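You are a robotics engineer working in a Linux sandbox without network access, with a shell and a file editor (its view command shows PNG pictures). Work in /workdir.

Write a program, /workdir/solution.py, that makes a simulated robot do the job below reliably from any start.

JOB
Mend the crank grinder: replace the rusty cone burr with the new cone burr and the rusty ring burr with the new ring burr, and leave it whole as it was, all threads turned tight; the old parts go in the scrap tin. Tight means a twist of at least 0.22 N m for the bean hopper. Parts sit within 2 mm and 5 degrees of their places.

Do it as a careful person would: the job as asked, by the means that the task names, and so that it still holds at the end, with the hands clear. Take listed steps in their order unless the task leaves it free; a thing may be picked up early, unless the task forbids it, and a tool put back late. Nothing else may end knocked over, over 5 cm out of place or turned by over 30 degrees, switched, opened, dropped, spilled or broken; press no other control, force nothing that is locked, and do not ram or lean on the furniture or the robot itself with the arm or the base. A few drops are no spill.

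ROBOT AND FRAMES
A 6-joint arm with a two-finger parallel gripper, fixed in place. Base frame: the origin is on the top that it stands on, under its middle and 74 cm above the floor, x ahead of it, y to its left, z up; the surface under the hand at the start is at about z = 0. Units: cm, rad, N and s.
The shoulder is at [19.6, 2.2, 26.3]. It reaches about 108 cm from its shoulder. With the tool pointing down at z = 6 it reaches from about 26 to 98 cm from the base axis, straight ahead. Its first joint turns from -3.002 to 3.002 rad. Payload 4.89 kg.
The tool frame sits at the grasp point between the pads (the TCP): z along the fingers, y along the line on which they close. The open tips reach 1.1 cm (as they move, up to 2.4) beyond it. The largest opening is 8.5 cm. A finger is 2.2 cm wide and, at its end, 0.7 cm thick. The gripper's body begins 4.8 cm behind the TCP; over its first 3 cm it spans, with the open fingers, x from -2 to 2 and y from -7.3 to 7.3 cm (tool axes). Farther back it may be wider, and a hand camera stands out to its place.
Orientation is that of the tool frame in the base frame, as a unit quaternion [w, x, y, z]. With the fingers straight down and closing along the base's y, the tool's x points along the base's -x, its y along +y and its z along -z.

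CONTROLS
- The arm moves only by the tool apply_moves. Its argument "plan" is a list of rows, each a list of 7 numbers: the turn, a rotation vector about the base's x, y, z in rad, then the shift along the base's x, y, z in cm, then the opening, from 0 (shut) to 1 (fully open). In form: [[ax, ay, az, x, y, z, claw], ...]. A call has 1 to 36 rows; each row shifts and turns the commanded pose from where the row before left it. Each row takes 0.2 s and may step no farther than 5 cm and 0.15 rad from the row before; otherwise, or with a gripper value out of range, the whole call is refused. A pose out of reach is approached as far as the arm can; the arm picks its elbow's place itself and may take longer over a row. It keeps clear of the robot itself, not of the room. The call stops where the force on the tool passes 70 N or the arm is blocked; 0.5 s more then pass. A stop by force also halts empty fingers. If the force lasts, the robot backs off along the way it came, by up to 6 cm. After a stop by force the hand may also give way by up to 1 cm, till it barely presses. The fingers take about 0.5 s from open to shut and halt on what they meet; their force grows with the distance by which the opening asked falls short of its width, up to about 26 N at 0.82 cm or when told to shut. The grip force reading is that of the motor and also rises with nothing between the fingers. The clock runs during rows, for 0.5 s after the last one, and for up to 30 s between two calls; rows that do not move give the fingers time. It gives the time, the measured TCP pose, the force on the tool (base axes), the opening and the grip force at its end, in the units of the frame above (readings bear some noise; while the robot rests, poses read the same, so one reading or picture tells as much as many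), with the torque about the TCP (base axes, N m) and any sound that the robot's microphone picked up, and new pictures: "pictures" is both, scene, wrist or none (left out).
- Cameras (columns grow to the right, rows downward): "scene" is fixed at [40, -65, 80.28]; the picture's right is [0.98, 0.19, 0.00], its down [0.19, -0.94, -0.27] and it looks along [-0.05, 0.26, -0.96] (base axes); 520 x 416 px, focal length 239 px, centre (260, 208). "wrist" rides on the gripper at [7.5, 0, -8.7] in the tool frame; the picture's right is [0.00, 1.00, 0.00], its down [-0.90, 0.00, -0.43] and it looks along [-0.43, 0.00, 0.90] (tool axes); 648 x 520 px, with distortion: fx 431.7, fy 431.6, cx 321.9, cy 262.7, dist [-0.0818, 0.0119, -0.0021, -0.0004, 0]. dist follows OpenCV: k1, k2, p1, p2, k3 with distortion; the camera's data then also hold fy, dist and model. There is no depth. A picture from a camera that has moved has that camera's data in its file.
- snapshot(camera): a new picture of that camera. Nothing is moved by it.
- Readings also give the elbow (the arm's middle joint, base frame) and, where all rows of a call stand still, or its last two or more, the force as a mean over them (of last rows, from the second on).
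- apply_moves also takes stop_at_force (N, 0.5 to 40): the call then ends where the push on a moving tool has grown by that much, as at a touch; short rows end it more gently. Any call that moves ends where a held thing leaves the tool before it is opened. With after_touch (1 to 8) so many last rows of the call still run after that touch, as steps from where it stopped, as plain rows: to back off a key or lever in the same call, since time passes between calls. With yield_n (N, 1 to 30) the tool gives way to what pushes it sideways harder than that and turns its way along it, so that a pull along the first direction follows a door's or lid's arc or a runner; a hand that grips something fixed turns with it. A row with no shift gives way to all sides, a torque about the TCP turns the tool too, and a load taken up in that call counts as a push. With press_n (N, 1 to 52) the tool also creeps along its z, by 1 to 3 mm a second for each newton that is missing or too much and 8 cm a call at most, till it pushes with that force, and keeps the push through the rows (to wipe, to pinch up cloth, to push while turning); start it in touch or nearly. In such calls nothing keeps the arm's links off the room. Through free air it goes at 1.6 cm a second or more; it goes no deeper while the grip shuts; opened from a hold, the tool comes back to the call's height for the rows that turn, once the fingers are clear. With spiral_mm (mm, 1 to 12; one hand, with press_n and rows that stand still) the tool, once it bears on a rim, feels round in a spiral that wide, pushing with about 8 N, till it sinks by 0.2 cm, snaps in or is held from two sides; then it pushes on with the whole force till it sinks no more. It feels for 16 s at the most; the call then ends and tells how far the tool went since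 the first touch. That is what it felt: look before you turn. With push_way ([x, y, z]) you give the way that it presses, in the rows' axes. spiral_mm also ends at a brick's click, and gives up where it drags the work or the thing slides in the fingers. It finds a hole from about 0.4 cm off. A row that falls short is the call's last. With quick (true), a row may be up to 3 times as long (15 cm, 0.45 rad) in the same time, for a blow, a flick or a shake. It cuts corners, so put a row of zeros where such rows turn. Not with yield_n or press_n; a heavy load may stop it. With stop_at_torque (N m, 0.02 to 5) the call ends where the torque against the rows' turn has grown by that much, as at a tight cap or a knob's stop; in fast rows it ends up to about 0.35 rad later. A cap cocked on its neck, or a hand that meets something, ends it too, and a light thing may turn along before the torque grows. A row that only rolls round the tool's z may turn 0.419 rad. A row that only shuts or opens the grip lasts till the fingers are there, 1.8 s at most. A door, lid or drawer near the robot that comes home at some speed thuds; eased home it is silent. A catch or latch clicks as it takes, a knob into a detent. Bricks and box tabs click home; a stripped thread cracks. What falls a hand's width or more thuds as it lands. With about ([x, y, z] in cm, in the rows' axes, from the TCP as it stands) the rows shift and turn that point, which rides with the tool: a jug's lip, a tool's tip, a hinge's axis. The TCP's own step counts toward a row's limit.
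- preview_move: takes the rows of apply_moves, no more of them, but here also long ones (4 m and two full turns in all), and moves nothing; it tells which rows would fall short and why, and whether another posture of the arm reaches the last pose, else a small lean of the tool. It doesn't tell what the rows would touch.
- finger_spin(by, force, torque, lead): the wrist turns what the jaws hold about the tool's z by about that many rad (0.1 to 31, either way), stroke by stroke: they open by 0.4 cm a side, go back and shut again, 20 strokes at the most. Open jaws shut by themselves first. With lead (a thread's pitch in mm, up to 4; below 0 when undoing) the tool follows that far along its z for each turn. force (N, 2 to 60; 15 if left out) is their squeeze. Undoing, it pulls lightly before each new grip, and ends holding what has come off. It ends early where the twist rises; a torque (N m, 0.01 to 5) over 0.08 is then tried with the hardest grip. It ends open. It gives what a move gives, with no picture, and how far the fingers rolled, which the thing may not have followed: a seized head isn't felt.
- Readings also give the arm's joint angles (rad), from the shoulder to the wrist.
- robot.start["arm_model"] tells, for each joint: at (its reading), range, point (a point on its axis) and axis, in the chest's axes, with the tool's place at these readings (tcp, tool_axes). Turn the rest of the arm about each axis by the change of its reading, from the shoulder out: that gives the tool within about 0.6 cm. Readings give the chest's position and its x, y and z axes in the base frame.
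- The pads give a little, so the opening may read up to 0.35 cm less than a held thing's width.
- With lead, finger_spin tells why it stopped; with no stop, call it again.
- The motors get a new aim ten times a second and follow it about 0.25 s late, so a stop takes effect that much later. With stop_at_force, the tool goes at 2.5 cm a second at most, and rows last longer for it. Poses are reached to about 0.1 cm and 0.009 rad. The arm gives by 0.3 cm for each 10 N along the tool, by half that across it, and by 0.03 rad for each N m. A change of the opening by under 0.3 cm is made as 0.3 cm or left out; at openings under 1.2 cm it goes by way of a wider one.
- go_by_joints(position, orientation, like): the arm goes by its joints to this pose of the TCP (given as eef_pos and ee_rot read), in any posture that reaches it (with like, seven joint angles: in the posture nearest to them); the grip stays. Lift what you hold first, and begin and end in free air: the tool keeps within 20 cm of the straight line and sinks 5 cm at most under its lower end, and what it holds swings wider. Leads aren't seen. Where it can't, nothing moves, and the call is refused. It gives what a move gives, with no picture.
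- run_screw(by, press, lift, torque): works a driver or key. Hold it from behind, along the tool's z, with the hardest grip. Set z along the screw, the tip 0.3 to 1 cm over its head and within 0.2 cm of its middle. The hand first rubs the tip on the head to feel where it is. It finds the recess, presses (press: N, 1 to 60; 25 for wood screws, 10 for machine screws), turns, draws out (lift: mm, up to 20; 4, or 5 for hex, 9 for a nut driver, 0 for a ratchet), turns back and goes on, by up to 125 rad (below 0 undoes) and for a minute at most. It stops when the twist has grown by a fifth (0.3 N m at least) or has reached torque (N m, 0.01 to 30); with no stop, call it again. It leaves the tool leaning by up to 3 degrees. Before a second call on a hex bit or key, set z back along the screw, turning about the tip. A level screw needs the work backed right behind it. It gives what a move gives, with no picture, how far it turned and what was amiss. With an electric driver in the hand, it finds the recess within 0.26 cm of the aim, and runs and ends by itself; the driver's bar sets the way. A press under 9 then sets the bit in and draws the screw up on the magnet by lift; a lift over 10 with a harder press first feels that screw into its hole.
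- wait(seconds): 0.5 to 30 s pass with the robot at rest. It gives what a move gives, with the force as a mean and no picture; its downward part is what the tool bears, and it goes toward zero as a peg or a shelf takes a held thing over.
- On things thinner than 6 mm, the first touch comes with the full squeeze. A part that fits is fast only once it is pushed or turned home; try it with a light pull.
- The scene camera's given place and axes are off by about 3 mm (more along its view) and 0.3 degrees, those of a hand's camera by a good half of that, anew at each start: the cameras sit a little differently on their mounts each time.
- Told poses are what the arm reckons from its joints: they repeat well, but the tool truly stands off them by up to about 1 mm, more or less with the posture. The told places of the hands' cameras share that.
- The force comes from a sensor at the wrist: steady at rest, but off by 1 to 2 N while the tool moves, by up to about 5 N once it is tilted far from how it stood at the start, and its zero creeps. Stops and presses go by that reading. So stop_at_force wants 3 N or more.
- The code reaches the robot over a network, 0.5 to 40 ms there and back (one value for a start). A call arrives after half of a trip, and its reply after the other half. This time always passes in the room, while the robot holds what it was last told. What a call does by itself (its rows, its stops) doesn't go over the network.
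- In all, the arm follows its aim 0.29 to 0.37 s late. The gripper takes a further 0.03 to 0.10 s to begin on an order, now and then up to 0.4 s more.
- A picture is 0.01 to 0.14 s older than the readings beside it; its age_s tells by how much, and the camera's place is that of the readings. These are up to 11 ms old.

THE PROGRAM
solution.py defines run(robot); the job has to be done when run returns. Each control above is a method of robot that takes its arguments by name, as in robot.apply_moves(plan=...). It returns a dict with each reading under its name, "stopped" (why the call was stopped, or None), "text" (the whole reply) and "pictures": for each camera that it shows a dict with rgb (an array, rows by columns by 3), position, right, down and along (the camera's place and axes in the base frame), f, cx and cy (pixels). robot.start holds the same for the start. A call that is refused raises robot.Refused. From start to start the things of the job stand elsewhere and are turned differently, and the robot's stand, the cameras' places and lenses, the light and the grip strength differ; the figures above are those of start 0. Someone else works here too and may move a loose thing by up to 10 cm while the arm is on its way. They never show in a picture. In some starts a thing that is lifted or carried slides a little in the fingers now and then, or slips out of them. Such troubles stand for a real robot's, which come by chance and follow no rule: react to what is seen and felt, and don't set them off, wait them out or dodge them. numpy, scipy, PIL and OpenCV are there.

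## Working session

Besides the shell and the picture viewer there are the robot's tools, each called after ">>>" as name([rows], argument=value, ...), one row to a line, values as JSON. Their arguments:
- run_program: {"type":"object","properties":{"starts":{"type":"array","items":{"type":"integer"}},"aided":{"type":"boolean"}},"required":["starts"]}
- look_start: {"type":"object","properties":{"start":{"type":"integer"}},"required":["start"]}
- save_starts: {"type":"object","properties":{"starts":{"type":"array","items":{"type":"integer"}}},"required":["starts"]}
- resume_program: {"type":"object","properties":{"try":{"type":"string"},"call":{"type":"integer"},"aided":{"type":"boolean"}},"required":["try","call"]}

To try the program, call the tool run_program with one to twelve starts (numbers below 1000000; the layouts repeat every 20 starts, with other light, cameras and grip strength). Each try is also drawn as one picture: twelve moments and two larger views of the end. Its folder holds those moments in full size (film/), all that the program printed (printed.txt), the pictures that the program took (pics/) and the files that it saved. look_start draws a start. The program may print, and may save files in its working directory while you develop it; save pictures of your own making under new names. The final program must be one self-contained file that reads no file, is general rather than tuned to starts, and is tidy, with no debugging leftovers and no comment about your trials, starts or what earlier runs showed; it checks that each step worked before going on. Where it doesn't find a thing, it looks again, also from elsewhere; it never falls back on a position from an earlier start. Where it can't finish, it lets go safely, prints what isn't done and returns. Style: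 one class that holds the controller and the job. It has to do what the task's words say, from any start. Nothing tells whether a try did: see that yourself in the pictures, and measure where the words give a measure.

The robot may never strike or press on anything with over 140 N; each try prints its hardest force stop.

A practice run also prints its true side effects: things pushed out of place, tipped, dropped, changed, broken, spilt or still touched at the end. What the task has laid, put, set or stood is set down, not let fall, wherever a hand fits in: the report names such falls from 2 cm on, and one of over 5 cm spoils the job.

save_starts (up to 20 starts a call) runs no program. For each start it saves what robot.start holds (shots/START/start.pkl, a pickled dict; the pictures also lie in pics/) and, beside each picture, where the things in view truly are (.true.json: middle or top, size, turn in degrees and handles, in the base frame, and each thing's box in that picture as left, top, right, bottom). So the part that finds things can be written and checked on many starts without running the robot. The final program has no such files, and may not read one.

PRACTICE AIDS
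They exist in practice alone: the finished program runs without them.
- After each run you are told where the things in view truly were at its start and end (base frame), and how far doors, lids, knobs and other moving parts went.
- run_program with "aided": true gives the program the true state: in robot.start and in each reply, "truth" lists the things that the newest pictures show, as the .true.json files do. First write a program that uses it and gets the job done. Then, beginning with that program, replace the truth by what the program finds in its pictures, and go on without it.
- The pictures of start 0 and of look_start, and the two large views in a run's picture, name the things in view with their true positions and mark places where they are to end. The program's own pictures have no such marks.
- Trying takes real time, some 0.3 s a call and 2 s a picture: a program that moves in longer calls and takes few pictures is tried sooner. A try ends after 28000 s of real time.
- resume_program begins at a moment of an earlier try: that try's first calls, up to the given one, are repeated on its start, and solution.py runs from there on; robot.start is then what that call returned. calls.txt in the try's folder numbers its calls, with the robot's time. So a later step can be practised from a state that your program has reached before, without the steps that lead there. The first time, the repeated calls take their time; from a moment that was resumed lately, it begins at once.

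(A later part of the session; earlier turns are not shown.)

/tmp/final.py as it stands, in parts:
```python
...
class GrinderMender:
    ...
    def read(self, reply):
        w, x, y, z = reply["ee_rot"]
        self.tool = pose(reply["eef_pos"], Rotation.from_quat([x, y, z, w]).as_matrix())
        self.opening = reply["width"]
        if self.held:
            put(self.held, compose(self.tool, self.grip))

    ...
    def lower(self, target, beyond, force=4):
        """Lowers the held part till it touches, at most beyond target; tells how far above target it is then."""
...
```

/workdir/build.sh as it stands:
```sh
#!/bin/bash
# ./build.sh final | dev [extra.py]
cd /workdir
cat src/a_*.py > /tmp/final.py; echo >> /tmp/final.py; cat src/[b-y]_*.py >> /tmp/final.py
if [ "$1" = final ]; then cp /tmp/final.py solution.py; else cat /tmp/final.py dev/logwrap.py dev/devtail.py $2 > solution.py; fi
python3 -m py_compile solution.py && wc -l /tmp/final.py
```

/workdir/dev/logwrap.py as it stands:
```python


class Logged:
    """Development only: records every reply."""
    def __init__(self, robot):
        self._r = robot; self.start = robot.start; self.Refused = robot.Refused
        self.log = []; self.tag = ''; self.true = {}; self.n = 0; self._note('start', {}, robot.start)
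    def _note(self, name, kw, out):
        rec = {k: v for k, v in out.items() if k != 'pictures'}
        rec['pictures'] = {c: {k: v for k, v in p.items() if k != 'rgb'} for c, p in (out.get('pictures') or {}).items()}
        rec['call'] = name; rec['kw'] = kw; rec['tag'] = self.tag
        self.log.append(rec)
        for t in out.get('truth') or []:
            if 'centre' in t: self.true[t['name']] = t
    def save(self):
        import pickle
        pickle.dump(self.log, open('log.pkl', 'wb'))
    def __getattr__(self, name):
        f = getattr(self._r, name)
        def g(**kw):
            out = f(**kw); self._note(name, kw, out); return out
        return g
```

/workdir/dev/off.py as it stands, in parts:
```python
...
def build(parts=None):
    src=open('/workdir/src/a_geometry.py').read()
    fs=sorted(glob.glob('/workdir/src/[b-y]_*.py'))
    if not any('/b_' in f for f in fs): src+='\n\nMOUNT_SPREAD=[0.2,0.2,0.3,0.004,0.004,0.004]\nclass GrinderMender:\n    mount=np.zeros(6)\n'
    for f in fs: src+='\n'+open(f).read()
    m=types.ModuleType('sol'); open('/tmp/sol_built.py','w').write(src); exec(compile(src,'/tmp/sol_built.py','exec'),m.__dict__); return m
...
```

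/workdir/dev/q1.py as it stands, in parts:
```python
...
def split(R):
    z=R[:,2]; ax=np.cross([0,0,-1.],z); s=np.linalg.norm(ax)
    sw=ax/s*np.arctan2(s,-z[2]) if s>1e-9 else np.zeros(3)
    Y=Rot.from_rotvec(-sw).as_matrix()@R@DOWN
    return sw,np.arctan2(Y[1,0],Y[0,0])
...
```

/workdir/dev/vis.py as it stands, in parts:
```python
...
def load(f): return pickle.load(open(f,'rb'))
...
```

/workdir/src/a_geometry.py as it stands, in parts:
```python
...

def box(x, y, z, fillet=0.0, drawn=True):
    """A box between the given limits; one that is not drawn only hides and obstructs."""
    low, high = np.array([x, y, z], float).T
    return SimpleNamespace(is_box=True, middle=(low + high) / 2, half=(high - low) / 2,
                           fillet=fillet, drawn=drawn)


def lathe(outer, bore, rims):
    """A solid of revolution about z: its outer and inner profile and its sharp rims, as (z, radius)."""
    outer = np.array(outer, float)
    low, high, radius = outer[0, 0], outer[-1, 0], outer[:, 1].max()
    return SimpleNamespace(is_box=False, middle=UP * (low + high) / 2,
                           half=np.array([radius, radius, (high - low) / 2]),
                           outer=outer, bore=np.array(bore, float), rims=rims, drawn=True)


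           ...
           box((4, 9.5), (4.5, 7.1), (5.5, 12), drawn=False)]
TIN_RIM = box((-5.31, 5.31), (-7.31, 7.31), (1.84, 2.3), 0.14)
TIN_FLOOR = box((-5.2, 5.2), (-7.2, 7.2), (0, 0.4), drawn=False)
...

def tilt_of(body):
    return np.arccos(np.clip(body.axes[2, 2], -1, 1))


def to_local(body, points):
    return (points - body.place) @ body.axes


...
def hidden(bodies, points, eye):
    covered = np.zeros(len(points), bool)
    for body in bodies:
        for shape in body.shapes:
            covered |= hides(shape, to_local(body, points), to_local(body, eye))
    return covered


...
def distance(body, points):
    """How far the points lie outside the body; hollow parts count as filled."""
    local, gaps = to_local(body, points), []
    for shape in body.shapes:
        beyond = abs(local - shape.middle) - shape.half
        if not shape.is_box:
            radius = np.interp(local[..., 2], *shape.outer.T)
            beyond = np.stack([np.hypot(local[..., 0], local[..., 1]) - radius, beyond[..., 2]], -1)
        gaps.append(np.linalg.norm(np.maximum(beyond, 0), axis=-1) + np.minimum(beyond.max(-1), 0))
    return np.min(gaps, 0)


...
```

```bash
cd /workdir && cat > dev/show.py <<'E'
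import pickle,sys,numpy as np
np.set_printoptions(precision=2,suppress=True,linewidth=220)
L=pickle.load(open(f'runs/{sys.argv[1]}/log.pkl','rb'))
a,b=int(sys.argv[2]),int(sys.argv[3]); names=sys.argv[4:]
for i,r in enumerate(L[a:b+1],a):
    if r['call']=='preview_move':
        if 'every row' not in r['text']: print(i,'preview',r['text'][:200])
        continue
    kw={k:v for k,v in r['kw'].items() if k!='plan'}
    p=np.array(r['kw'].get('plan',[[0]*7]))
    print(i,r['call'][:6],r['tag'][:22],'n',len(p),'sum',p[:,:6].sum(0),'cl %.2f'%p[-1,6],kw,'| t',r.get('time'),'pos',r.get('eef_pos'),'F',r.get('contact_force'),'T',r.get('ft_torque'),'w',r.get('width'),(r['stopped'] or '')[:70], [l for l in r['text'].split('\n') if 'sound' in l.lower() or 'heard' in l.lower()])
    for t in r.get('truth') or []:
        if any(n in t['name'] for n in names): print('       ',t['name'],t.get('centre'),'yaw',t.get('yaw'),'tilt',t.get('tilt'))
E
python3 dev/show.py 014_start4 28 43 'crank grinder' hopper; python3 dev/show.py 014_start0 33 41 hopper;  python3 dev/show.py 014_start0 96 104 ring; python3 dev/show.py 014_start1 36 42 hopper
```

```text
29 apply_ pick_up:bean hopper n 1 sum [-0.   -0.   -0.13 -0.6  -0.3   0.  ] cl 1.00 {} | t 74.4 pos [60.38, -18.72, 31.69] F [0.4, -0.3, 0.5] T [0.06, 0.06, -0.01] w 8.51  []
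        bean hopper [60.5, -18.8, 17.8] yaw -45.0 tilt 0
        crank grinder [61.5, -17.7, 8.3] yaw -45.0 tilt 0
30 apply_ pick_up:bean hopper n 2 sum [ 0.    0.    0.    0.   -0.02 -5.51] cl 1.00 {} | t 75.5 pos [60.39, -18.74, 26.22] F [-0.3, -0.1, 0.8] T [0.02, -0.04, -0.02] w 8.51  []
        bean hopper [60.5, -18.8, 17.8] yaw -45.0 tilt 0
        crank grinder [61.5, -17.7, 8.3] yaw -45.0 tilt 0
31 apply_ pick_up:bean hopper n 1 sum [0. 0. 0. 0. 0. 0.] cl 0.98 {} | t 76.4 pos [60.35, -18.76, 26.2] F [0.0, -0.4, 1.3] T [0.07, 0.03, -0.01] w 8.51  []
        bean hopper [60.5, -18.8, 17.8] yaw -45.0 tilt 0
        crank grinder [61.5, -17.7, 8.3] yaw -45.0 tilt 0
32 apply_ pick_up:bean hopper n 1 sum [0. 0. 0. 0. 0. 0.] cl 0.98 {'pictures': 'wrist'} | t 77.3 pos [60.35, -18.76, 26.2] F [0.3, -0.4, 1.1] T [0.06, 0.07, 0.0] w 8.51  []
        bean hopper [60.5, -18.8, 17.8] yaw -45.0 tilt 0
        crank grinder [61.5, -17.7, 8.3] yaw -45.0 tilt 0
33 apply_ pick_up:bean hopper n 1 sum [ 0.    0.    0.    0.02 -0.   -1.02] cl 0.98 {} | t 78.5 pos [60.37, -18.78, 25.21] F [-0.1, -0.6, 0.6] T [0.1, -0.01, -0.01] w 8.51  []
        bean hopper [60.5, -18.8, 17.8] yaw -45.0 tilt 0
        crank grinder [61.5, -17.7, 8.3] yaw -45.0 tilt 0
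34 apply_ pick_up:bean hopper n 12 sum [ 0.    0.    0.    0.01  0.01 -5.71] cl 0.98 {'stop_at_force': 7} | t 81.6 pos [60.38, -18.77, 19.48] F [-0.3, -0.1, 1.6] T [0.02, -0.03, 0.01] w 8.51  []
        bean hopper [60.5, -18.8, 17.8] yaw -45.0 tilt 0
        crank grinder [61.5, -17.7, 8.3] yaw -45.0 tilt 0
35 apply_ pick_up:bean hopper n 1 sum [0. 0. 0. 0. 0. 0.] cl 0.00 {} | t 83.3 pos [60.38, -18.79, 19.53] F [-1.1, 0.9, 4.3] T [-0.24, -0.01, -0.02] w 5.92  []
        bean hopper [60.4, -18.8, 17.7] yaw -45.0 tilt 0
        crank grinder [61.5, -17.7, 8.2] yaw -45.0 tilt 0
36 finger spin: n 1 sum [0 0 0 0 0 0] cl 0.00 {'by': -31, 'force': 30, 'lead': -3} | t 146.9 pos [60.45, -18.77, 20.35] F [-0.2, -0.6, 0.4] T [0.09, -0.01, -0.02] w 7.33  []
        bean hopper [60.4, -18.8, 18.4] yaw 56.0 tilt 0
        crank grinder [61.5, -17.7, 8.3] yaw -45.0 tilt 0
37 finger spin: n 1 sum [0 0 0 0 0 0] cl 0.00 {'by': -16.671, 'force': 30, 'lead': -3} | t 205.8 pos [61.43, -19.92, 21.3] F [0.6, -0.9, -0.9] T [0.12, 0.1, -0.02] w 5.92 it has come off its thread and is still held []
        bean hopper [61.0, -19.2, 19.2] yaw -150.0 tilt 2
        crank grinder [62.0, -18.1, 8.3] yaw -39.0 tilt 0
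38 apply_ pick_up:bean hopper n 4 sum [0.   0.   0.   0.09 0.09 6.7 ] cl 0.00 {} | t 207.3 pos [61.52, -19.75, 28.02] F [0.2, -0.9, -0.2] T [0.15, 0.04, -0.02] w 5.92  []
        bean hopper [61.1, -19.1, 25.9] yaw -150.0 tilt 2
        crank grinder [62.0, -18.1, 8.3] yaw -39.0 tilt 0
40 apply_  n 6 sum [  0.01  -0.01  -0.09 -17.72   9.9    0.  ] cl 0.00 {} | t 209.4 pos [43.82, -9.89, 27.96] F [0.8, -1.2, 0.3] T [0.17, 0.13, -0.01] w 5.92  []
        bean hopper [43.5, -9.2, 25.8] yaw -155.0 tilt 1
        crank grinder [62.0, -18.1, 8.3] yaw -39.0 tilt 0
41 apply_  n 5 sum [  0.     0.    -0.    -0.01  -0.   -14.48] cl 0.00 {} | t 211.1 pos [43.77, -9.92, 13.5] F [0.5, -0.7, 0.1] T [0.12, 0.09, 0.0] w 5.92  []
        bean hopper [43.5, -9.2, 11.4] yaw -155.0 tilt 1
        crank grinder [62.0, -18.1, 8.3] yaw -39.0 tilt 0
42 apply_  n 1 sum [0. 0. 0. 0. 0. 0.] cl 0.00 {'pictures': 'wrist'} | t 211.9 pos [43.78, -9.9, 13.48] F [0.5, -0.9, 0.2] T [0.14, 0.1, 0.01] w 5.92  []
        bean hopper [43.5, -9.2, 11.4] yaw -155.0 tilt 1
        crank grinder [62.0, -18.1, 8.3] yaw -39.0 tilt 0
43 apply_  n 3 sum [-0.    0.    0.   -0.    0.01  5.  ] cl 0.00 {} | t 213.5 pos [43.8, -9.92, 18.47] F [-0.4, -1.2, -0.2] T [0.18, -0.05, -0.01] w 5.92  []
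        bean hopper [43.5, -9.2, 16.4] yaw -155.0 tilt 1
        crank grinder [62.0, -18.1, 8.3] yaw -39.0 tilt 0
33 apply_ pick_up:bean hopper n 12 sum [-0.    0.   -0.    0.01 -0.   -5.7 ] cl 0.98 {'stop_at_force': 7} | t 79.0 pos [53.44, -18.75, 19.52] F [-0.2, 0.1, 0.5] T [-0.01, -0.02, 0.02] w 8.53  []
        bean hopper [53.4, -18.7, 17.8] yaw -45.0 tilt 0
34 apply_ pick_up:bean hopper n 1 sum [0. 0. 0. 0. 0. 0.] cl 0.00 {} | t 80.8 pos [53.36, -18.75, 19.58] F [-3.9, 0.1, 4.2] T [0.09, 0.21, 0.0] w 5.92  []
        bean hopper [53.4, -18.7, 17.7] yaw -45.0 tilt 0
35 finger spin: n 1 sum [0 0 0 0 0 0] cl 0.00 {'by': -31, 'force': 30, 'lead': -3} | t 142.0 pos [53.33, -18.76, 20.27] F [0.2, 0.1, 0.1] T [-0.01, 0.04, -0.01] w 7.32  []
        bean hopper [53.3, -18.8, 18.4] yaw -5.0 tilt 0
36 finger spin: n 1 sum [0 0 0 0 0 0] cl 0.00 {'by': -17.735, 'force': 30, 'lead': -3} | t 196.6 pos [53.3, -18.71, 21.28] F [0.0, -0.2, -0.6] T [0.04, -0.01, -0.02] w 5.88 it has come off its thread and is still held []
        bean hopper [53.3, -18.7, 19.2] yaw 137.0 tilt 1
37 apply_ pick_up:bean hopper n 4 sum [ 0.   -0.    0.    0.01  0.01  6.7 ] cl 0.00 {} | t 198.0 pos [53.3, -18.69, 28.02] F [-0.2, 0.1, -0.2] T [0.0, -0.03, -0.01] w 5.75  []
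        bean hopper [53.3, -18.7, 20.9] yaw 138.0 tilt 2
39 apply_  n 6 sum [ -0.01  -0.    -0.44 -19.35   3.13   0.  ] cl 0.00 {} | t 198.6 pos [52.47, -18.66, 27.88] F [0.1, 0.4, -0.1] T [-0.05, 0.03, 0.0] w 0.0 stopped in row 1: the held thing left the tool; the commanded pose is  []
        bean hopper [53.9, -18.9, 18.8] yaw 131.0 tilt 6
40 wait  n 1 sum [0 0 0 0 0 0] cl 0.00 {'seconds': 1} | t 200.1 pos [52.47, -18.67, 27.89] F [0.0, 0.4, 0.2] T [-0.04, 0.01, -0.01] w 0.0  []
        bean hopper [53.9, -18.9, 18.8] yaw 131.0 tilt 6
41 apply_  n 1 sum [0. 0. 0. 0. 0. 0.] cl 1.00 {} | t 201.5 pos [52.47, -18.67, 27.88] F [0.2, 0.5, 0.6] T [-0.06, 0.03, 0.0] w 8.53  []
        bean hopper [53.9, -18.9, 18.8] yaw 131.0 tilt 6
96 apply_ pick_up:rusty ring bur n 1 sum [0. 0. 0. 0. 0. 0.] cl 0.79 {} | t 304.7 pos [53.39, -18.77, 21.24] F [-0.4, -0.4, 0.4] T [0.06, -0.07, -0.01] w 6.72  []
        new ring burr [38.3, -0.6, 2.6] yaw -154.0 tilt 0
        rusty ring burr [53.3, -18.7, 15.1] yaw -45.0 tilt 0
97 apply_ pick_up:rusty ring bur n 1 sum [0. 0. 0. 0. 0. 0.] cl 0.79 {'pictures': 'wrist'} | t 305.4 pos [53.39, -18.77, 21.25] F [-0.4, -0.1, 0.2] T [0.02, -0.06, -0.01] w 6.72  []
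        new ring burr [38.3, -0.6, 2.6] yaw -154.0 tilt 0
        rusty ring burr [53.3, -18.7, 15.1] yaw -45.0 tilt 0
98 apply_ pick_up:rusty ring bur n 1 sum [ 0.    0.   -0.   -0.07  0.03 -1.  ] cl 0.79 {} | t 306.4 pos [53.26, -18.67, 20.2] F [-0.4, 0.1, 0.7] T [-0.01, -0.05, 0.0] w 6.72  []
        new ring burr [38.3, -0.6, 2.6] yaw -154.0 tilt 0
        rusty ring burr [53.3, -18.7, 15.1] yaw -45.0 tilt 0
99 apply_ pick_up:rusty ring bur n 6 sum [ 0.    0.    0.    0.02 -0.02 -2.93] cl 0.79 {'stop_at_force': 7} | t 308.2 pos [53.27, -18.67, 17.32] F [-0.5, -0.1, 0.8] T [0.02, -0.07, 0.0] w 6.72  []
        new ring burr [38.3, -0.6, 2.6] yaw -154.0 tilt 0
        rusty ring burr [53.3, -18.7, 15.1] yaw -45.0 tilt 0
100 apply_ pick_up:rusty ring bur n 1 sum [0. 0. 0. 0. 0. 0.] cl 0.00 {} | t 309.8 pos [53.27, -18.68, 17.34] F [0.0, -0.2, 1.0] T [0.03, 0.01, -0.01] w 4.33  []
        new ring burr [38.3, -0.6, 2.6] yaw -154.0 tilt 0
        rusty ring burr [53.3, -18.7, 15.1] yaw -45.0 tilt 0
101 apply_ pick_up:rusty ring bur n 2 sum [-0.    0.   -0.    0.   -0.    3.95] cl 0.00 {} | t 310.9 pos [53.23, -18.69, 21.25] F [-0.1, -0.1, -0.1] T [0.02, -0.01, -0.03] w 0.0 stopped in row 2: the held thing left the tool; the commanded pose is  []
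        new ring burr [38.3, -0.6, 2.6] yaw -154.0 tilt 0
        rusty ring burr [53.4, -18.7, 15.1] yaw -45.0 tilt 0
102 wait pick_up:rusty ring bur n 1 sum [0 0 0 0 0 0] cl 0.00 {'seconds': 1} | t 312.4 pos [53.24, -18.69, 21.25] F [-0.2, -0.3, 0.0] T [0.06, -0.03, -0.03] w 0.0  []
        new ring burr [38.3, -0.6, 2.6] yaw -154.0 tilt 0
        rusty ring burr [53.4, -18.7, 15.1] yaw -45.0 tilt 0
103 apply_  n 3 sum [ 0.   -0.   -0.   -0.01  0.01  5.  ] cl 0.00 {} | t 313.6 pos [53.26, -18.67, 26.28] F [-0.4, -0.1, 0.2] T [0.01, -0.05, -0.02] w 0.0  []
        new ring burr [38.3, -0.6, 2.6] yaw -154.0 tilt 0
        rusty ring burr [53.4, -18.7, 15.1] yaw -45.0 tilt 0
104 apply_  n 1 sum [0. 0. 0. 0. 0. 0.] cl 1.00 {} | t 315.0 pos [53.26, -18.68, 26.28] F [-0.3, -0.3, 0.1] T [0.04, -0.03, -0.02] w 8.53  []
        new ring burr [38.3, -0.6, 2.6] yaw -154.0 tilt 0
        rusty ring burr [53.4, -18.7, 15.1] yaw -45.0 tilt 0
36 finger spin: n 1 sum [0 0 0 0 0 0] cl 0.00 {'by': -13.547, 'force': 30, 'lead': -3} | t 171.4 pos [58.94, -24.47, 21.06] F [0.0, 0.5, -1.0] T [-0.07, -0.01, 0.0] w 5.91 it has come off its thread and is still held []
        bean hopper [59.0, -24.5, 19.2] yaw -81.0 tilt 1
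37 apply_ pick_up:bean hopper n 4 sum [ 0.    0.    0.    0.04 -0.09  6.7 ] cl 0.00 {} | t 172.9 pos [58.95, -24.54, 27.74] F [-0.1, 0.8, -1.6] T [-0.11, -0.02, 0.0] w 5.91  []
        bean hopper [59.0, -24.5, 25.9] yaw -81.0 tilt 1
39 apply_  n 6 sum [ -0.01  -0.    -0.03  15.91 -12.36   0.  ] cl 0.00 {} | t 175.1 pos [74.87, -36.93, 27.74] F [-0.3, 0.8, -0.8] T [-0.13, -0.02, 0.01] w 1.15 stopped in row 6: the held thing left the tool; the commanded pose is  ['heard: thud']
        bean hopper [77.7, -31.0, 4.1] yaw -23.0 tilt 90
40 wait  n 1 sum [0 0 0 0 0 0] cl 0.00 {'seconds': 1} | t 176.6 pos [74.85, -36.91, 27.72] F [0.0, 0.6, -0.8] T [-0.09, 0.03, 0.0] w 0.0  []
        bean hopper [77.7, -31.0, 4.1] yaw -23.0 tilt 90
41 apply_  n 1 sum [0. 0. 0. 0. 0. 0.] cl 1.00 {} | t 178.1 pos [74.85, -36.91, 27.72] F [0.1, 0.5, -0.4] T [-0.09, 0.03, 0.02] w 8.51  []
        bean hopper [77.7, -31.0, 4.1] yaw -23.0 tilt 90
```

```bash
cd /workdir && python3 - <<'E'
import re
p='src/a_geometry.py'; s=open(p).read()
s=s.replace('''def box(x, y, z, fillet=0.0, drawn=True):
    """A box between the given limits; one that is not drawn only hides and obstructs."""
    low, high = np.array([x, y, z], float).T
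    return SimpleNamespace(is_box=True, middle=(low + high) / 2, half=(high - low) / 2,
                           fillet=fillet, drawn=drawn)''','''def box(x, y, z, fillet=0.0, drawn=True, solid=True):
    """A box between the given limits: if drawn, its edges show; if solid, it hides and obstructs."""
    low, high = np.array([x, y, z], float).T
    return SimpleNamespace(is_box=True, middle=(low + high) / 2, half=(high - low) / 2,
                           fillet=fillet, drawn=drawn, solid=solid)''')
s=s.replace("rims=rims, drawn=True)","rims=rims, drawn=True, solid=True)")
s=s.replace("(1.84, 2.3), 0.14)","(1.84, 2.3), 0.14, solid=False)")
s=s.replace('''        for shape in body.shapes:
            covered |=''','''        for shape in solids(body):
            covered |=''')
s=s.replace('''    local, gaps = to_local(body, points), []
    for shape in body.shapes:''','''    local, gaps = to_local(body, points), []
    for shape in solids(body):''')
s=s.replace('''def tilt_of(body):''','''def solids(body):
    return [shape for shape in body.shapes if shape.solid]


def tilt_of(body):''')
open(p,'w').write(s)
E
./build.sh dev
```

```text
1182 /tmp/final.py
```

>>> run_program(starts=[0,1,2,4,9,12], aided=true)

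```text
start 0: the program ran to its end; ended at 312 s after 145 calls; force stops 0; side effects: none; picture: runs/015_start0/film.png
truly, at the start (base frame, cm): new cone burr middle [46.0, -25.3, 2.8], turned 102.0 degrees; new ring burr middle [38.3, -0.6, 2.6], turned -154.0 degrees; bean hopper middle [53.4, -18.7, 17.8], turned -45.0 degrees; scrap tin top [63.6, -33.2, 1.5], turned -45.0 degrees
truly, at the end (base frame, cm): new cone burr middle [46.0, -25.3, 2.8], turned 102.0 degrees; new ring burr middle [38.3, -0.6, 2.6], turned -154.0 degrees; bean hopper middle [33.9, -15.7, 5.1], turned -176.0 degrees; rusty cone burr middle [50.9, 1.4, 2.8], turned -41.0 degrees; rusty ring burr middle [63.8, -33.3, 3.0], turned -57.0 degrees; scrap tin top [63.6, -33.2, 1.5], turned -45.0 degrees; crank grinder middle [54.6, -17.8, 8.3], turned -42.0 degrees; grinder crank middle [62.7, -19.4, 8.1], turned to 0.0 degrees (shut 0.0, open 360.0); grinder repair board middle [54.1, -18.0, 0.6], turned -45.0 degrees
truly, parts that move: grinder crank turns from 0 (shut) to 360 (open) degrees: 0 at the start, 0 to 0 on the way, 0 at the end
 c0.6] inspect:rusty ring burr True 0.81 G[ 0.21 -0.01 15.1 ] z 13.61 err [ 0.03 -0.02  0.01] tilt 0.0/0 yaw -42.0 z0 13.6 | grinder err [-0.   -0.05 -0.05] tilt 0.0/0 yaw -42.0 z0 1.1 off [-0.05 -0.01]
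  [70 p18 t221 c0.6] pick_up:rusty ring burr w 4.33 grip [0.   0.   3.73] skew 0.1 lean 0 roll -2.5
  [75 p19 t226 c0.0] measure_grip:rusty ring burr 0.75 grip [-0.07 -0.02  3.77] skew 0.8 err [-0.03  0.05 -0.05] tilt 0.5/0 yaw -57.0 z0 5.3
  [78 p19 t231 c0.0] lower:rusty ring burr above 0.11 z 1.45
  [88 p21 t241 c0.6] inspect:rusty ring burr True 0.80 G[17.71 -2.98  2.97] z 1.48 err [ 0.   -0.09 -0.02] tilt 0.0/0 yaw -57.0 z0 1.5
  [95 p23 t250 c0.6] inspect:rusty cone burr True 0.81 G[ 0.28 -0.02 15.44] z 13.75 err [-0.03 -0.08  0.15] tilt 0.0/0 yaw -42.0 z0 13.6 | grinder err [ 0.02 -0.09 -0.05] tilt 0.0/0 yaw -42.0 z0 1.1 off [-0.05 -0.01]
Trying again with the rusty cone burr: it slipped out of the fingers.
  [117 p27 t276 c2.2] search:rusty cone burr 1 tilts reach 13: 0.82 at G[ 0.34 -0.03 15.36] err [ 0.01 -0.02  0.08] tilt 0.0/0 yaw -41.0 z0 13.6
  [124 p29 t286 c0.6] inspect:rusty cone burr True 0.82 G[ 0.33 -0.01 15.41] z 13.73 err [ 0.02 -0.01  0.13] tilt 0.0/0 yaw -41.0 z0 13.6 | grinder err [-0.01 -0.08 -0.05] tilt 0.0/0 yaw -42.0 z0 1.1 off [0.05 0.02]
  [133 p30 t296 c0.3] pick_up:rusty cone burr w 1.60 grip [ 0.05 -0.    4.29] skew 0.1 lean 0 roll -1.4
Trying again with the rusty cone burr: the hand finds no clear way.
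Trying again with the rusty cone burr: the hand finds no clear way.
Trying again with the rusty cone burr: the hand finds no clear way.
Trying again with the rusty cone burr: the hand finds no clear way.
Trying again with the rusty cone burr: the hand finds no clear way.
Trying again with the rusty cone burr: the hand finds no clear way.
Trying again with the rusty cone burr: the hand finds no clear way.
Trying again with the rusty cone burr: the hand finds no clear way.
Trying again with the rusty cone burr: the hand finds no clear way.
Stopped: too many setbacks with the rusty cone burr. Not done: put the rusty cone burr in the tin; fit the new cone burr; fit the new ring burr; screw the hopper on tight; check that the rusty ring burr is still in the tin; check that the rusty cone burr is still in the tin.
  [138 p31 t302 c0.0] measure_grip:rusty cone burr 0.57 grip [ 0.05 -0.04  4.36] skew 0.4 err [-0.02 -0.01  0.02] tilt 0.6/0 yaw -41.0 z0 5.0
  [141 p31 t307 c0.0] lower:rusty cone burr above 0.00 z 1.12
real 379 cpu 37

start 1: the program ran to its end; ended at 666 s after 333 calls; force stops 0; side effects: none; picture: runs/015_start1/film.png
truly, at the start (base frame, cm): new cone burr middle [71.6, -17.4, 2.8], turned 154.0 degrees; new ring burr middle [85.4, -29.4, 1.6], turned -4.0 degrees; bean hopper middle [59.0, -24.5, 17.8], turned 180.0 degrees; scrap tin top [41.5, -21.5, 1.5], turned 180.0 degrees
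truly, at the end (base frame, cm): bean hopper middle [58.8, -24.6, 17.7], turned -95.0 degrees; rusty cone burr middle [40.0, -18.2, 3.2], turned 165.0 degrees; rusty ring burr middle [41.3, -25.1, 3.0], turned 165.0 degrees; scrap tin top [41.5, -21.5, 1.5], turned 180.0 degrees; grinder crank middle [51.8, -30.5, 8.1], turned to 0.0 degrees (shut 0.0, open 360.0); scrap tin middle [41.5, -21.5, 2.2], turned 180.0 degrees; crank grinder middle [58.8, -26.1, 8.3], turned -179.0 degrees; grinder repair board middle [59.0, -25.5, 0.6], turned 180.0 degrees; grinder leaflet middle [26.1, -53.8, 13.3], turned -180.0 degrees
truly, parts that move: grinder crank turns from 0 (shut) to 360 (open) degrees: 0 at the start, 0 to 0 on the way, 0 at the end
   3.74] skew 0.0 lean 0 roll -1.4
  [248 p48 t454 c0.0] measure_grip:new ring burr 0.70 grip [-0.11 -0.03  3.82] skew 0.6 err [ 0.02  0.02 -0.05] tilt 0.5/0 yaw -98.0 z0 19.6
  [251 p48 t460 c0.0] lower:new ring burr above -0.28 z 14.62
  [255 p48 t471 c0.0] turn:new ring burr -0.40 True roll 0.320 above 0.57 T [-0.02, -0.05, 0.02] stopped in row 11: the torque grew by the amount a
  [256 p48 t472 c0.0] turn:new ring burr 0.04 False roll 0.273 above 0.70 T [-0.02, -0.05, 0.0] 
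Trying again with the new ring burr: it does not go home.
  [262 p49 t479 c0.1] measure_grip:new ring burr 0.77 grip [-0.2  -0.04  4.16] skew 1.3 err [ 0.04  0.06 -0.04] tilt 0.6/0 yaw -125.0 z0 19.2
  [265 p49 t485 c0.0] lower:new ring burr above -0.77 z 14.13
  [268 p49 t494 c0.0] turn:new ring burr -0.40 True roll 0.346 above 0.13 T [-0.02, 0.08, 0.02] stopped in row 7: the torque grew by the amount as
  [269 p49 t495 c0.0] turn:new ring burr 0.04 False roll 0.303 above 0.19 T [0.0, 0.06, 0.01] 
  [272 p49 t499 c0.0] turn:new ring burr -0.17 True roll 0.348 above -0.14 T [0.01, -0.01, 0.02] stopped in row 5: the torque grew by the amount as
  [273 p49 t500 c0.0] turn:new ring burr 0.05 False roll 0.303 above -0.08 T [0.0, -0.04, 0.02] 
  [283 p51 t514 c0.5] inspect:new ring burr True 0.77 G[-0.02 -0.03 15.03] z 13.53 err [-0.01  0.05 -0.07] tilt 0.0/0 yaw -180.0 z0 13.6 | grinder err [-0.04  0.06 -0.05] tilt 0.0/0 yaw -180.0 z0 1.1 off [0.07 0.01]
  [290 p53 t523 c0.5] inspect:bean hopper True 0.86 G[-15.98  12.5    5.09] z 1.09 err [-0.01  0.07 -0.01] tilt 0.0/0 yaw -82.0 z0 1.1
  [299 p54 t535 c0.4] pick_up:bean hopper w 5.89 grip [-0.    0.    5.66] skew 0.0 lean 0 roll 0.6
  [303 p55 t540 c0.0] measure_grip:bean hopper 0.68 grip [0.01 0.02 5.67] skew 0.1 err [-0.06  0.01 -0.01] tilt 0.1/0 yaw -82.0 z0 19.5
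  [306 p55 t545 c0.0] lower:bean hopper above -0.04 z 14.66
  [308 p55 t634 c0.1] spin: the twist at the wrist rose to the torque asked for [17.628, 1.361]
  [317 p57 t645 c0.6] inspect:bean hopper True 0.86 G[ 0.08  0.12 17.73] z 13.73 err [-0.    0.    0.03] tilt 0.0/0 yaw -95.0 z0 13.7 | grinder err [-0.   -0.   -0.05] tilt 0.0/0 yaw -179.0 z0 1.1 off [-0.03 -0.01]
  [324 p59 t655 c0.6] inspect:rusty ring burr True 0.81 G[17.6   0.49  3.  ] z 1.50 err [-0.03  0.08 -0.  ] tilt 0.0/0 yaw 165.0 z0 1.5
  [331 p61 t663 c0.5] inspect:rusty cone burr True 0.81 G[18.91 -6.35  3.27] z 1.57 err [-0.05  0.02  0.07] tilt 0.0/0 yaw 165.0 z0 1.5
The grinder is mended.
real 739 cpu 45

start 2: the program ran to its end; ended at 682 s after 307 calls; force stops 0; side effects: none; picture: runs/015_start2/film.png
truly, at the start (base frame, cm): new cone burr middle [24.4, -43.3, 2.8], turned 45.0 degrees; new ring burr middle [40.7, -39.9, 2.6], turned 111.0 degrees; bean hopper middle [29.5, -56.0, 17.8], turned -90.0 degrees; rusty cone burr middle [29.5, -56.0, 15.3], turned -90.0 degrees; rusty ring burr middle [29.5, -56.0, 15.1], turned -90.0 degrees; scrap tin top [26.5, -73.5, 1.5], turned -90.0 degrees; crank grinder middle [31.0, -56.0, 8.3], turned -90.0 degrees; grinder crank middle [35.3, -63.1, 8.1], turned to 0.0 degrees (shut 0.0, open 360.0)
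truly, at the end (base frame, cm): new cone burr middle [29.6, -56.0, 15.3], turned 91.0 degrees; new ring burr middle [29.5, -55.9, 15.1], turned 91.0 degrees; bean hopper middle [29.5, -56.0, 17.7], turned 146.0 degrees; rusty cone burr middle [29.8, -74.9, 3.2], turned -44.0 degrees; rusty ring burr middle [26.4, -72.0, 3.0], turned -105.0 degrees; scrap tin top [26.5, -73.5, 1.5], turned -90.0 degrees; grinder crank middle [35.4, -63.0, 8.1], turned to 0.0 degrees (shut 0.0, open 360.0); scrap tin middle [26.5, -73.5, 2.2], turned -90.0 degrees; crank grinder middle [31.0, -56.0, 8.3], turned -89.0 degrees; grinder repair board middle [30.5, -56.0, 0.6], turned -90.0 degrees; grinder leaflet middle [58.5, -89.0, 13.3], turned -90.0 degrees
truly, parts that move: grinder crank turns from 0 (shut) to 360 (open) degrees: 0 at the start, 0 to 0 on the way, 0 at the end
.04 T [-0.04, -0.08, 0.26] stopped in row 6: the torque grew by the amount as
  [216 p41 t489 c0.0] turn:new ring burr 0.05 False roll -0.738 above 0.04 T [-0.06, -0.08, 0.02] 
  [226 p43 t500 c0.5] inspect:new ring burr True 0.78 G[-0.03  0.08 15.08] z 13.59 err [ 0.   -0.07 -0.01] tilt 0.0/0 yaw 91.0 z0 13.6 | grinder err [-0.08  0.01 -0.05] tilt 0.0/0 yaw -89.0 z0 1.1 off [-0.03 -0.01]
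  [233 p45 t509 c0.5] inspect:bean hopper True 0.82 G[-19.95 -11.52   5.04] z 1.05 err [-0.08 -0.05 -0.05] tilt 0.0/0 yaw 114.0 z0 1.1
  [242 p46 t520 c0.4] pick_up:bean hopper w 5.88 grip [-0.04  0.    5.63] skew 0.1 lean 0 roll -0.6
  [246 p47 t525 c0.0] measure_grip:bean hopper 0.56 grip [-0.02 -0.05  5.57] skew 0.2 err [-0.09 -0.09  0.02] tilt 0.2/0 yaw 128.0 z0 19.5
  [249 p47 t530 c0.0] lower:bean hopper above 0.33 z 15.03
Trying again with the bean hopper: it does not go onto the neck.
  [253 p48 t533 c0.0] measure_grip:bean hopper 0.59 grip [-0.02 -0.08  5.56] skew 0.3 err [-0.06 -0.04  0.03] tilt 0.3/0 yaw 128.0 z0 19.5
  [256 p48 t538 c0.0] lower:bean hopper above 0.33 z 15.03
Trying again with the bean hopper: it does not go onto the neck.
  [261 p49 t542 c0.0] measure_grip:bean hopper 0.63 grip [ 0.03 -0.06  5.58] skew 0.7 err [-0.06 -0.03 -0.01] tilt 0.4/0 yaw 158.0 z0 19.4
  [264 p49 t547 c0.0] lower:bean hopper above 0.31 z 15.01
Trying again with the bean hopper: it does not go onto the neck.
  [269 p50 t552 c0.0] measure_grip:bean hopper 0.58 grip [-0.   -0.03  5.58] skew 0.7 err [-0.05  0.02  0.  ] tilt 0.1/0 yaw 129.0 z0 19.5
  [272 p50 t557 c0.0] lower:bean hopper above 0.31 z 15.01
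Trying again with the bean hopper: it does not go onto the neck.
  [277 p51 t561 c0.0] measure_grip:bean hopper 0.59 grip [ 0.06 -0.04  5.61] skew 1.0 err [-0.01  0.    0.  ] tilt 0.4/0 yaw 158.0 z0 19.5
  [280 p51 t566 c0.0] lower:bean hopper above -0.07 z 14.63
  [282 p51 t651 c0.1] spin: the twist at the wrist rose to the torque asked for [16.406, 2.304]
  [291 p53 t661 c0.6] inspect:bean hopper True 0.85 G[-0.02  0.04 17.74] z 13.75 err [-0.04  0.02  0.05] tilt 0.0/0 yaw 146.0 z0 13.7 | grinder err [ 0.02 -0.03 -0.05] tilt 0.0/0 yaw -89.0 z0 1.1 off [-0.07 -0.06]
  [298 p55 t671 c0.6] inspect:rusty ring burr True 0.84 G[16.07 -3.02  2.93] z 1.44 err [-0.01 -0.08 -0.06] tilt 0.0/0 yaw -105.0 z0 1.5
  [305 p57 t680 c0.5] inspect:rusty cone burr True 0.75 G[18.99  0.33  3.24] z 1.54 err [-0.06 -0.09  0.04] tilt 0.0/0 yaw -44.0 z0 1.5
The grinder is mended.
real 760 cpu 61

start 4: the program ran to its end; ended at 264 s after 116 calls; force stops 0; side effects: none; picture: runs/015_start4/film.png
truly, at the start (base frame, cm): new cone burr middle [48.5, -23.1, 2.8], turned -85.0 degrees; new ring burr middle [56.9, -2.7, 2.6], turned 167.0 degrees; bean hopper middle [60.5, -18.8, 17.8], turned -45.0 degrees; scrap tin top [70.7, -33.2, 1.5], turned -45.0 degrees
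truly, at the end (base frame, cm): new cone burr middle [48.5, -23.1, 2.8], turned -85.0 degrees; new ring burr middle [56.9, -2.7, 2.6], turned 167.0 degrees; bean hopper middle [43.8, -10.0, 5.1], turned 52.0 degrees; rusty cone burr middle [77.8, -18.4, 2.8], turned -98.0 degrees; rusty ring burr middle [70.8, -33.3, 3.0], turned -53.0 degrees; scrap tin top [70.7, -33.2, 1.5], turned -45.0 degrees; grinder crank middle [69.5, -19.7, 8.1], turned to 0.0 degrees (shut 0.0, open 360.0); crank grinder middle [61.4, -17.7, 8.3], turned -45.0 degrees; grinder leaflet middle [103.2, -20.0, 13.3], turned -46.0 degrees; scrap tin middle [70.7, -33.2, 2.2], turned -45.0 degrees; grinder repair board middle [61.2, -18.0, 0.6], turned -45.0 degrees
truly, parts that move: grinder crank turns from 0 (shut) to 360 (open) degrees: 0 at the start, 0 to 0 on the way, 0 at the end
.   5.65] skew 0.0 lean 1 roll -2.6
  [41 p13 t168 c0.0] measure_grip:bean hopper 0.68 grip [0.   0.01 5.71] skew 0.4 err [-0.01  0.03  0.01] tilt 0.4/1 yaw 52.0 z0 7.6
  [44 p13 t174 c0.0] lower:bean hopper above 0.03 z 1.13
  [54 p15 t185 c0.6] inspect:bean hopper True 0.73 G[-18.03  -5.56   5.07] z 1.07 err [-0.09  0.04 -0.03] tilt 0.0/0 yaw 52.0 z0 1.1
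  [61 p17 t194 c0.5] inspect:rusty ring burr True 0.81 G[-0.06 -0.05 15.05] z 13.55 err [-0.07 -0.03 -0.05] tilt 0.0/0 yaw -45.0 z0 13.6 | grinder err [ 0.    0.02 -0.05] tilt 0.0/0 yaw -45.0 z0 1.1 off [-0. -0.]
  [70 p18 t205 c0.6] pick_up:rusty ring burr w 4.32 grip [0.   0.   3.76] skew 0.1 lean 0 roll -2.7
  [75 p19 t211 c0.0] measure_grip:rusty ring burr 0.82 grip [-0.    0.06  3.77] skew 0.4 err [-0.05  0.03 -0.04] tilt 0.5/0 yaw -53.0 z0 5.4
  [78 p19 t215 c0.0] lower:rusty ring burr above 0.02 z 1.47
  [88 p21 t227 c0.6] inspect:rusty ring burr True 0.83 G[17.6  -3.02  2.92] z 1.42 err [-0.05  0.   -0.08] tilt 0.0/0 yaw -53.0 z0 1.5
  [95 p23 t236 c0.6] inspect:rusty cone burr True 0.82 G[-0.04 -0.06 15.36] z 13.66 err [-0.06 -0.05  0.06] tilt 0.0/0 yaw -45.0 z0 13.6 | grinder err [ 0.01  0.03 -0.05] tilt 0.0/0 yaw -45.0 z0 1.1 off [ 0.01 -0.02]
  [104 p24 t247 c0.4] pick_up:rusty cone burr w 1.57 grip [0.01 0.   4.32] skew 0.2 lean 0 roll -2.7
Trying again with the rusty cone burr: the hand finds no clear way.
Trying again with the rusty cone burr: the hand finds no clear way.
Trying again with the rusty cone burr: the hand finds no clear way.
Trying again with the rusty cone burr: the hand finds no clear way.
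Trying again with the rusty cone burr: the hand finds no clear way.
Trying again with the rusty cone burr: the hand finds no clear way.
Trying again with the rusty cone burr: the hand finds no clear way.
Trying again with the rusty cone burr: the hand finds no clear way.
Trying again with the rusty cone burr: the hand finds no clear way.
Trying again with the rusty cone burr: the hand finds no clear way.
Stopped: too many setbacks with the rusty cone burr. Not done: put the rusty cone burr in the tin; fit the new cone burr; fit the new ring burr; screw the hopper on tight; check that the rusty ring burr is still in the tin; check that the rusty cone burr is still in the tin.
  [109 p25 t253 c0.0] measure_grip:rusty cone burr 0.68 grip [0.04 0.09 4.33] skew 0.1 err [-0.1   0.02 -0.02] tilt 0.2/0 yaw -98.0 z0 5.1
  [112 p25 t258 c0.0] lower:rusty cone burr above 0.03 z 1.13
real 335 cpu 32

start 9: the program ran to its end; ended at 288 s after 116 calls; force stops 0; side effects: none; picture: runs/015_start9/film.png
truly, at the start (base frame, cm): new cone burr middle [28.9, -47.2, 2.8], turned -97.0 degrees; new ring burr middle [35.7, -33.7, 2.6], turned -143.0 degrees; bean hopper middle [29.5, -56.0, 17.8], turned -90.0 degrees; rusty cone burr middle [29.5, -56.0, 15.3], turned -90.0 degrees; rusty ring burr middle [29.5, -56.0, 15.1], turned -90.0 degrees; scrap tin top [26.5, -73.5, 1.5], turned -90.0 degrees; crank grinder middle [31.0, -56.0, 8.3], turned -90.0 degrees; grinder crank middle [35.3, -63.1, 8.1], turned to 0.0 degrees (shut 0.0, open 360.0)
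truly, at the end (base frame, cm): new cone burr middle [28.9, -47.2, 2.8], turned -97.0 degrees; new ring burr middle [35.7, -33.7, 2.6], turned -143.0 degrees; bean hopper middle [21.9, -36.3, 5.1], turned 148.0 degrees; rusty cone burr middle [41.9, -42.0, 2.8], turned 180.0 degrees; rusty ring burr middle [26.6, -73.7, 3.0], turned -105.0 degrees; scrap tin top [26.5, -73.5, 1.5], turned -90.0 degrees; crank grinder middle [31.0, -56.0, 8.3], turned -90.0 degrees; grinder crank middle [35.2, -63.1, 8.1], turned to 0.0 degrees (shut 0.0, open 360.0); grinder repair board middle [30.5, -56.0, 0.6], turned -90.0 degrees
truly, parts that move: grinder crank turns from 0 (shut) to 360 (open) degrees: 0 at the start, 0 to 0 on the way, 0 at the end
 lean 1 roll -2.6
  [41 p13 t193 c0.2] measure_grip:bean hopper 0.69 grip [0.02 0.01 6.1 ] skew 2.5 err [-0.02  0.1  -0.07] tilt 2.4/1 yaw 148.0 z0 7.5
  [44 p13 t198 c0.0] lower:bean hopper above 0.03 z 1.12
  [54 p15 t210 c0.6] inspect:bean hopper True 0.80 G[-19.89  -7.52   5.12] z 1.11 err [-0.06 -0.01  0.01] tilt 0.0/0 yaw 148.0 z0 1.1
  [61 p17 t219 c0.6] inspect:rusty ring burr True 0.83 G[-0.09 -0.05 15.09] z 13.58 err [-0.09 -0.07 -0.02] tilt 0.0/0 yaw -90.0 z0 13.6 | grinder err [ 0.21 -0.15 -0.05] tilt 0.0/0 yaw -90.0 z0 1.1 off [-0.07 -0.3 ]
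  [70 p18 t230 c0.6] pick_up:rusty ring burr w 4.32 grip [ 0.03 -0.    3.71] skew 0.2 lean 0 roll -2.4
  [75 p19 t235 c0.0] measure_grip:rusty ring burr 0.82 grip [-0.08 -0.01  3.82] skew 0.6 err [-0.04  0.03 -0.04] tilt 0.4/0 yaw -105.0 z0 5.4
  [78 p19 t240 c0.0] lower:rusty ring burr above -0.08 z 1.46
  [88 p21 t251 c0.6] inspect:rusty ring burr True 0.84 G[17.58 -3.04  2.98] z 1.47 err [-0.08 -0.05 -0.03] tilt 0.0/0 yaw -105.0 z0 1.5
  [95 p23 t260 c0.6] inspect:rusty cone burr True 0.84 G[-0.11 -0.03 15.32] z 13.62 err [-0.07 -0.05  0.02] tilt 0.0/0 yaw -90.0 z0 13.6 | grinder err [-0.06 -0.03 -0.05] tilt 0.0/0 yaw -90.0 z0 1.1 off [ 0.02 -0.01]
  [104 p24 t271 c0.4] pick_up:rusty cone burr w 1.56 grip [-0.02 -0.    4.27] skew 0.3 lean 0 roll -2.2
Trying again with the rusty cone burr: the hand finds no clear way.
Trying again with the rusty cone burr: the hand finds no clear way.
Trying again with the rusty cone burr: the hand finds no clear way.
Trying again with the rusty cone burr: the hand finds no clear way.
Trying again with the rusty cone burr: the hand finds no clear way.
Trying again with the rusty cone burr: the hand finds no clear way.
Trying again with the rusty cone burr: the hand finds no clear way.
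Trying again with the rusty cone burr: the hand finds no clear way.
Trying again with the rusty cone burr: the hand finds no clear way.
Trying again with the rusty cone burr: the hand finds no clear way.
Stopped: too many setbacks with the rusty cone burr. Not done: put the rusty cone burr in the tin; fit the new cone burr; fit the new ring burr; screw the hopper on tight; check that the rusty ring burr is still in the tin; check that the rusty cone burr is still in the tin.
  [109 p25 t278 c0.0] measure_grip:rusty cone burr 0.67 grip [-0.01  0.04  4.3 ] skew 0.2 err [ 0.03 -0.04  0.05] tilt 0.2/0 yaw 180.0 z0 5.0
  [112 p25 t283 c0.0] lower:rusty cone burr above 0.06 z 1.15
real 369 cpu 34

start 12: the program ran to its end; ended at 535 s after 289 calls; force stops 0; side effects: none; picture: runs/015_start12/film.png
truly, at the start (base frame, cm): new cone burr middle [21.4, -45.9, 2.8], turned -129.0 degrees; new ring burr middle [32.5, -36.3, 2.6], turned -36.0 degrees; bean hopper middle [19.5, -56.0, 17.8], turned -90.0 degrees; rusty cone burr middle [19.5, -56.0, 15.3], turned -90.0 degrees; rusty ring burr middle [19.5, -56.0, 15.1], turned -90.0 degrees; scrap tin top [16.5, -73.5, 1.5], turned -90.0 degrees
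truly, at the end (base frame, cm): new cone burr middle [19.5, -55.9, 15.3], turned -92.0 degrees; new ring burr middle [19.4, -55.9, 15.1], turned -90.0 degrees; bean hopper middle [19.4, -55.9, 17.8], turned 16.0 degrees; rusty cone burr middle [13.2, -73.5, 3.2], turned -128.0 degrees; rusty ring burr middle [19.9, -73.6, 3.0], turned -79.0 degrees; scrap tin top [16.5, -73.5, 1.5], turned -90.0 degrees; grinder crank middle [25.2, -63.1, 8.1], turned to 0.0 degrees (shut 0.0, open 360.0); scrap tin middle [16.5, -73.5, 2.2], turned -90.0 degrees; crank grinder middle [20.9, -55.9, 8.3], turned -91.0 degrees; grinder repair board middle [20.5, -56.0, 0.6], turned -90.0 degrees; grinder leaflet middle [48.5, -89.0, 13.3], turned -90.0 degrees
truly, parts that move: grinder crank turns from 0 (shut) to 360 (open) degrees: 0 at the start, 0 to 0 on the way, 0 at the end
37 t333 c0.4] pick_up:new ring burr w 4.29 grip [ 0.01 -0.    3.73] skew 0.1 lean 0 roll -2.0
Trying again with the new ring burr: it slipped out of the fingers.
  [200 p40 t352 c2.2] search:new ring burr 1 tilts reach 13: 0.74 at G[-19.86  12.72   2.52] err [ 0.07 -0.04 -0.08] tilt 0.0/0 yaw -38.0 z0 1.1
  [207 p42 t363 c0.4] inspect:new ring burr True 0.77 G[-19.86  12.71   2.54] z 1.04 err [ 0.07 -0.03 -0.06] tilt 0.0/0 yaw -38.0 z0 1.1
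  [216 p43 t373 c0.3] pick_up:new ring burr w 4.29 grip [ 0.02 -0.    3.79] skew 0.2 lean 0 roll -1.8
  [220 p44 t378 c0.0] measure_grip:new ring burr 0.73 grip [-0.   -0.05  3.78] skew 0.1 err [ 0.08 -0.08 -0.04] tilt 0.5/0 yaw -53.0 z0 19.5
  [223 p44 t384 c0.0] lower:new ring burr above -0.77 z 14.13
  [225 p44 t389 c0.0] turn:new ring burr -0.40 True roll -1.124 above 0.19 T [0.01, -0.07, 0.0] stopped in row 9: the torque grew by the amount as
  [226 p44 t390 c0.0] turn:new ring burr 0.04 False roll -1.161 above 0.22 T [0.0, -0.02, 0.01] 
  [229 p44 t394 c0.0] turn:new ring burr -0.17 True roll -1.117 above -0.16 T [-0.03, -0.02, 0.01] stopped in row 5: the torque grew by the amount as
  [230 p44 t395 c0.0] turn:new ring burr 0.05 False roll -1.163 above -0.16 T [-0.07, 0.03, 0.01] 
  [240 p46 t406 c0.6] inspect:new ring burr True 0.81 G[-0.12 -0.07 15.06] z 13.56 err [-0.01 -0.08 -0.04] tilt 0.0/0 yaw -90.0 z0 13.6 | grinder err [-0.02 -0.04 -0.05] tilt 0.0/0 yaw -90.0 z0 1.1 off [-0.05  0.01]
  [247 p48 t415 c0.6] inspect:bean hopper True 0.78 G[-17.89  -7.51   5.12] z 1.12 err [ 0.04 -0.11  0.02] tilt 0.0/0 yaw 0.0 z0 1.1
  [256 p49 t425 c0.4] pick_up:bean hopper w 5.93 grip [0.03 0.   5.71] skew 0.2 lean 0 roll -1.0
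  [260 p50 t430 c0.0] measure_grip:bean hopper 0.62 grip [ 0.06 -0.01  5.73] skew 0.1 err [ 0.05 -0.03 -0.03] tilt 0.2/0 yaw 15.0 z0 19.5
  [263 p50 t434 c0.0] lower:bean hopper above -0.05 z 14.65
  [264 p50 t506 c0.1] spin: the twist at the wrist rose to the torque asked for [18.675]
  [273 p52 t516 c0.5] inspect:bean hopper True 0.85 G[-0.1  -0.1  17.76] z 13.76 err [ 0.06 -0.1  -0.04] tilt 0.0/0 yaw 16.0 z0 13.8 | grinder err [ 0.08 -0.14 -0.05] tilt 0.0/0 yaw -91.0 z0 1.1 off [-0.03 -0.02]
  [280 p54 t525 c0.5] inspect:rusty ring burr True 0.80 G[17.61  0.4   2.92] z 1.43 err [ 0.07 -0.11 -0.07] tilt 0.0/0 yaw -79.0 z0 1.5
  [287 p56 t533 c0.5] inspect:rusty cone burr True 0.79 G[17.51 -6.3   3.19] z 1.49 err [ 0.07 -0.11 -0.01] tilt 0.0/0 yaw -128.0 z0 1.5
The grinder is mended.
real 611 cpu 44
```

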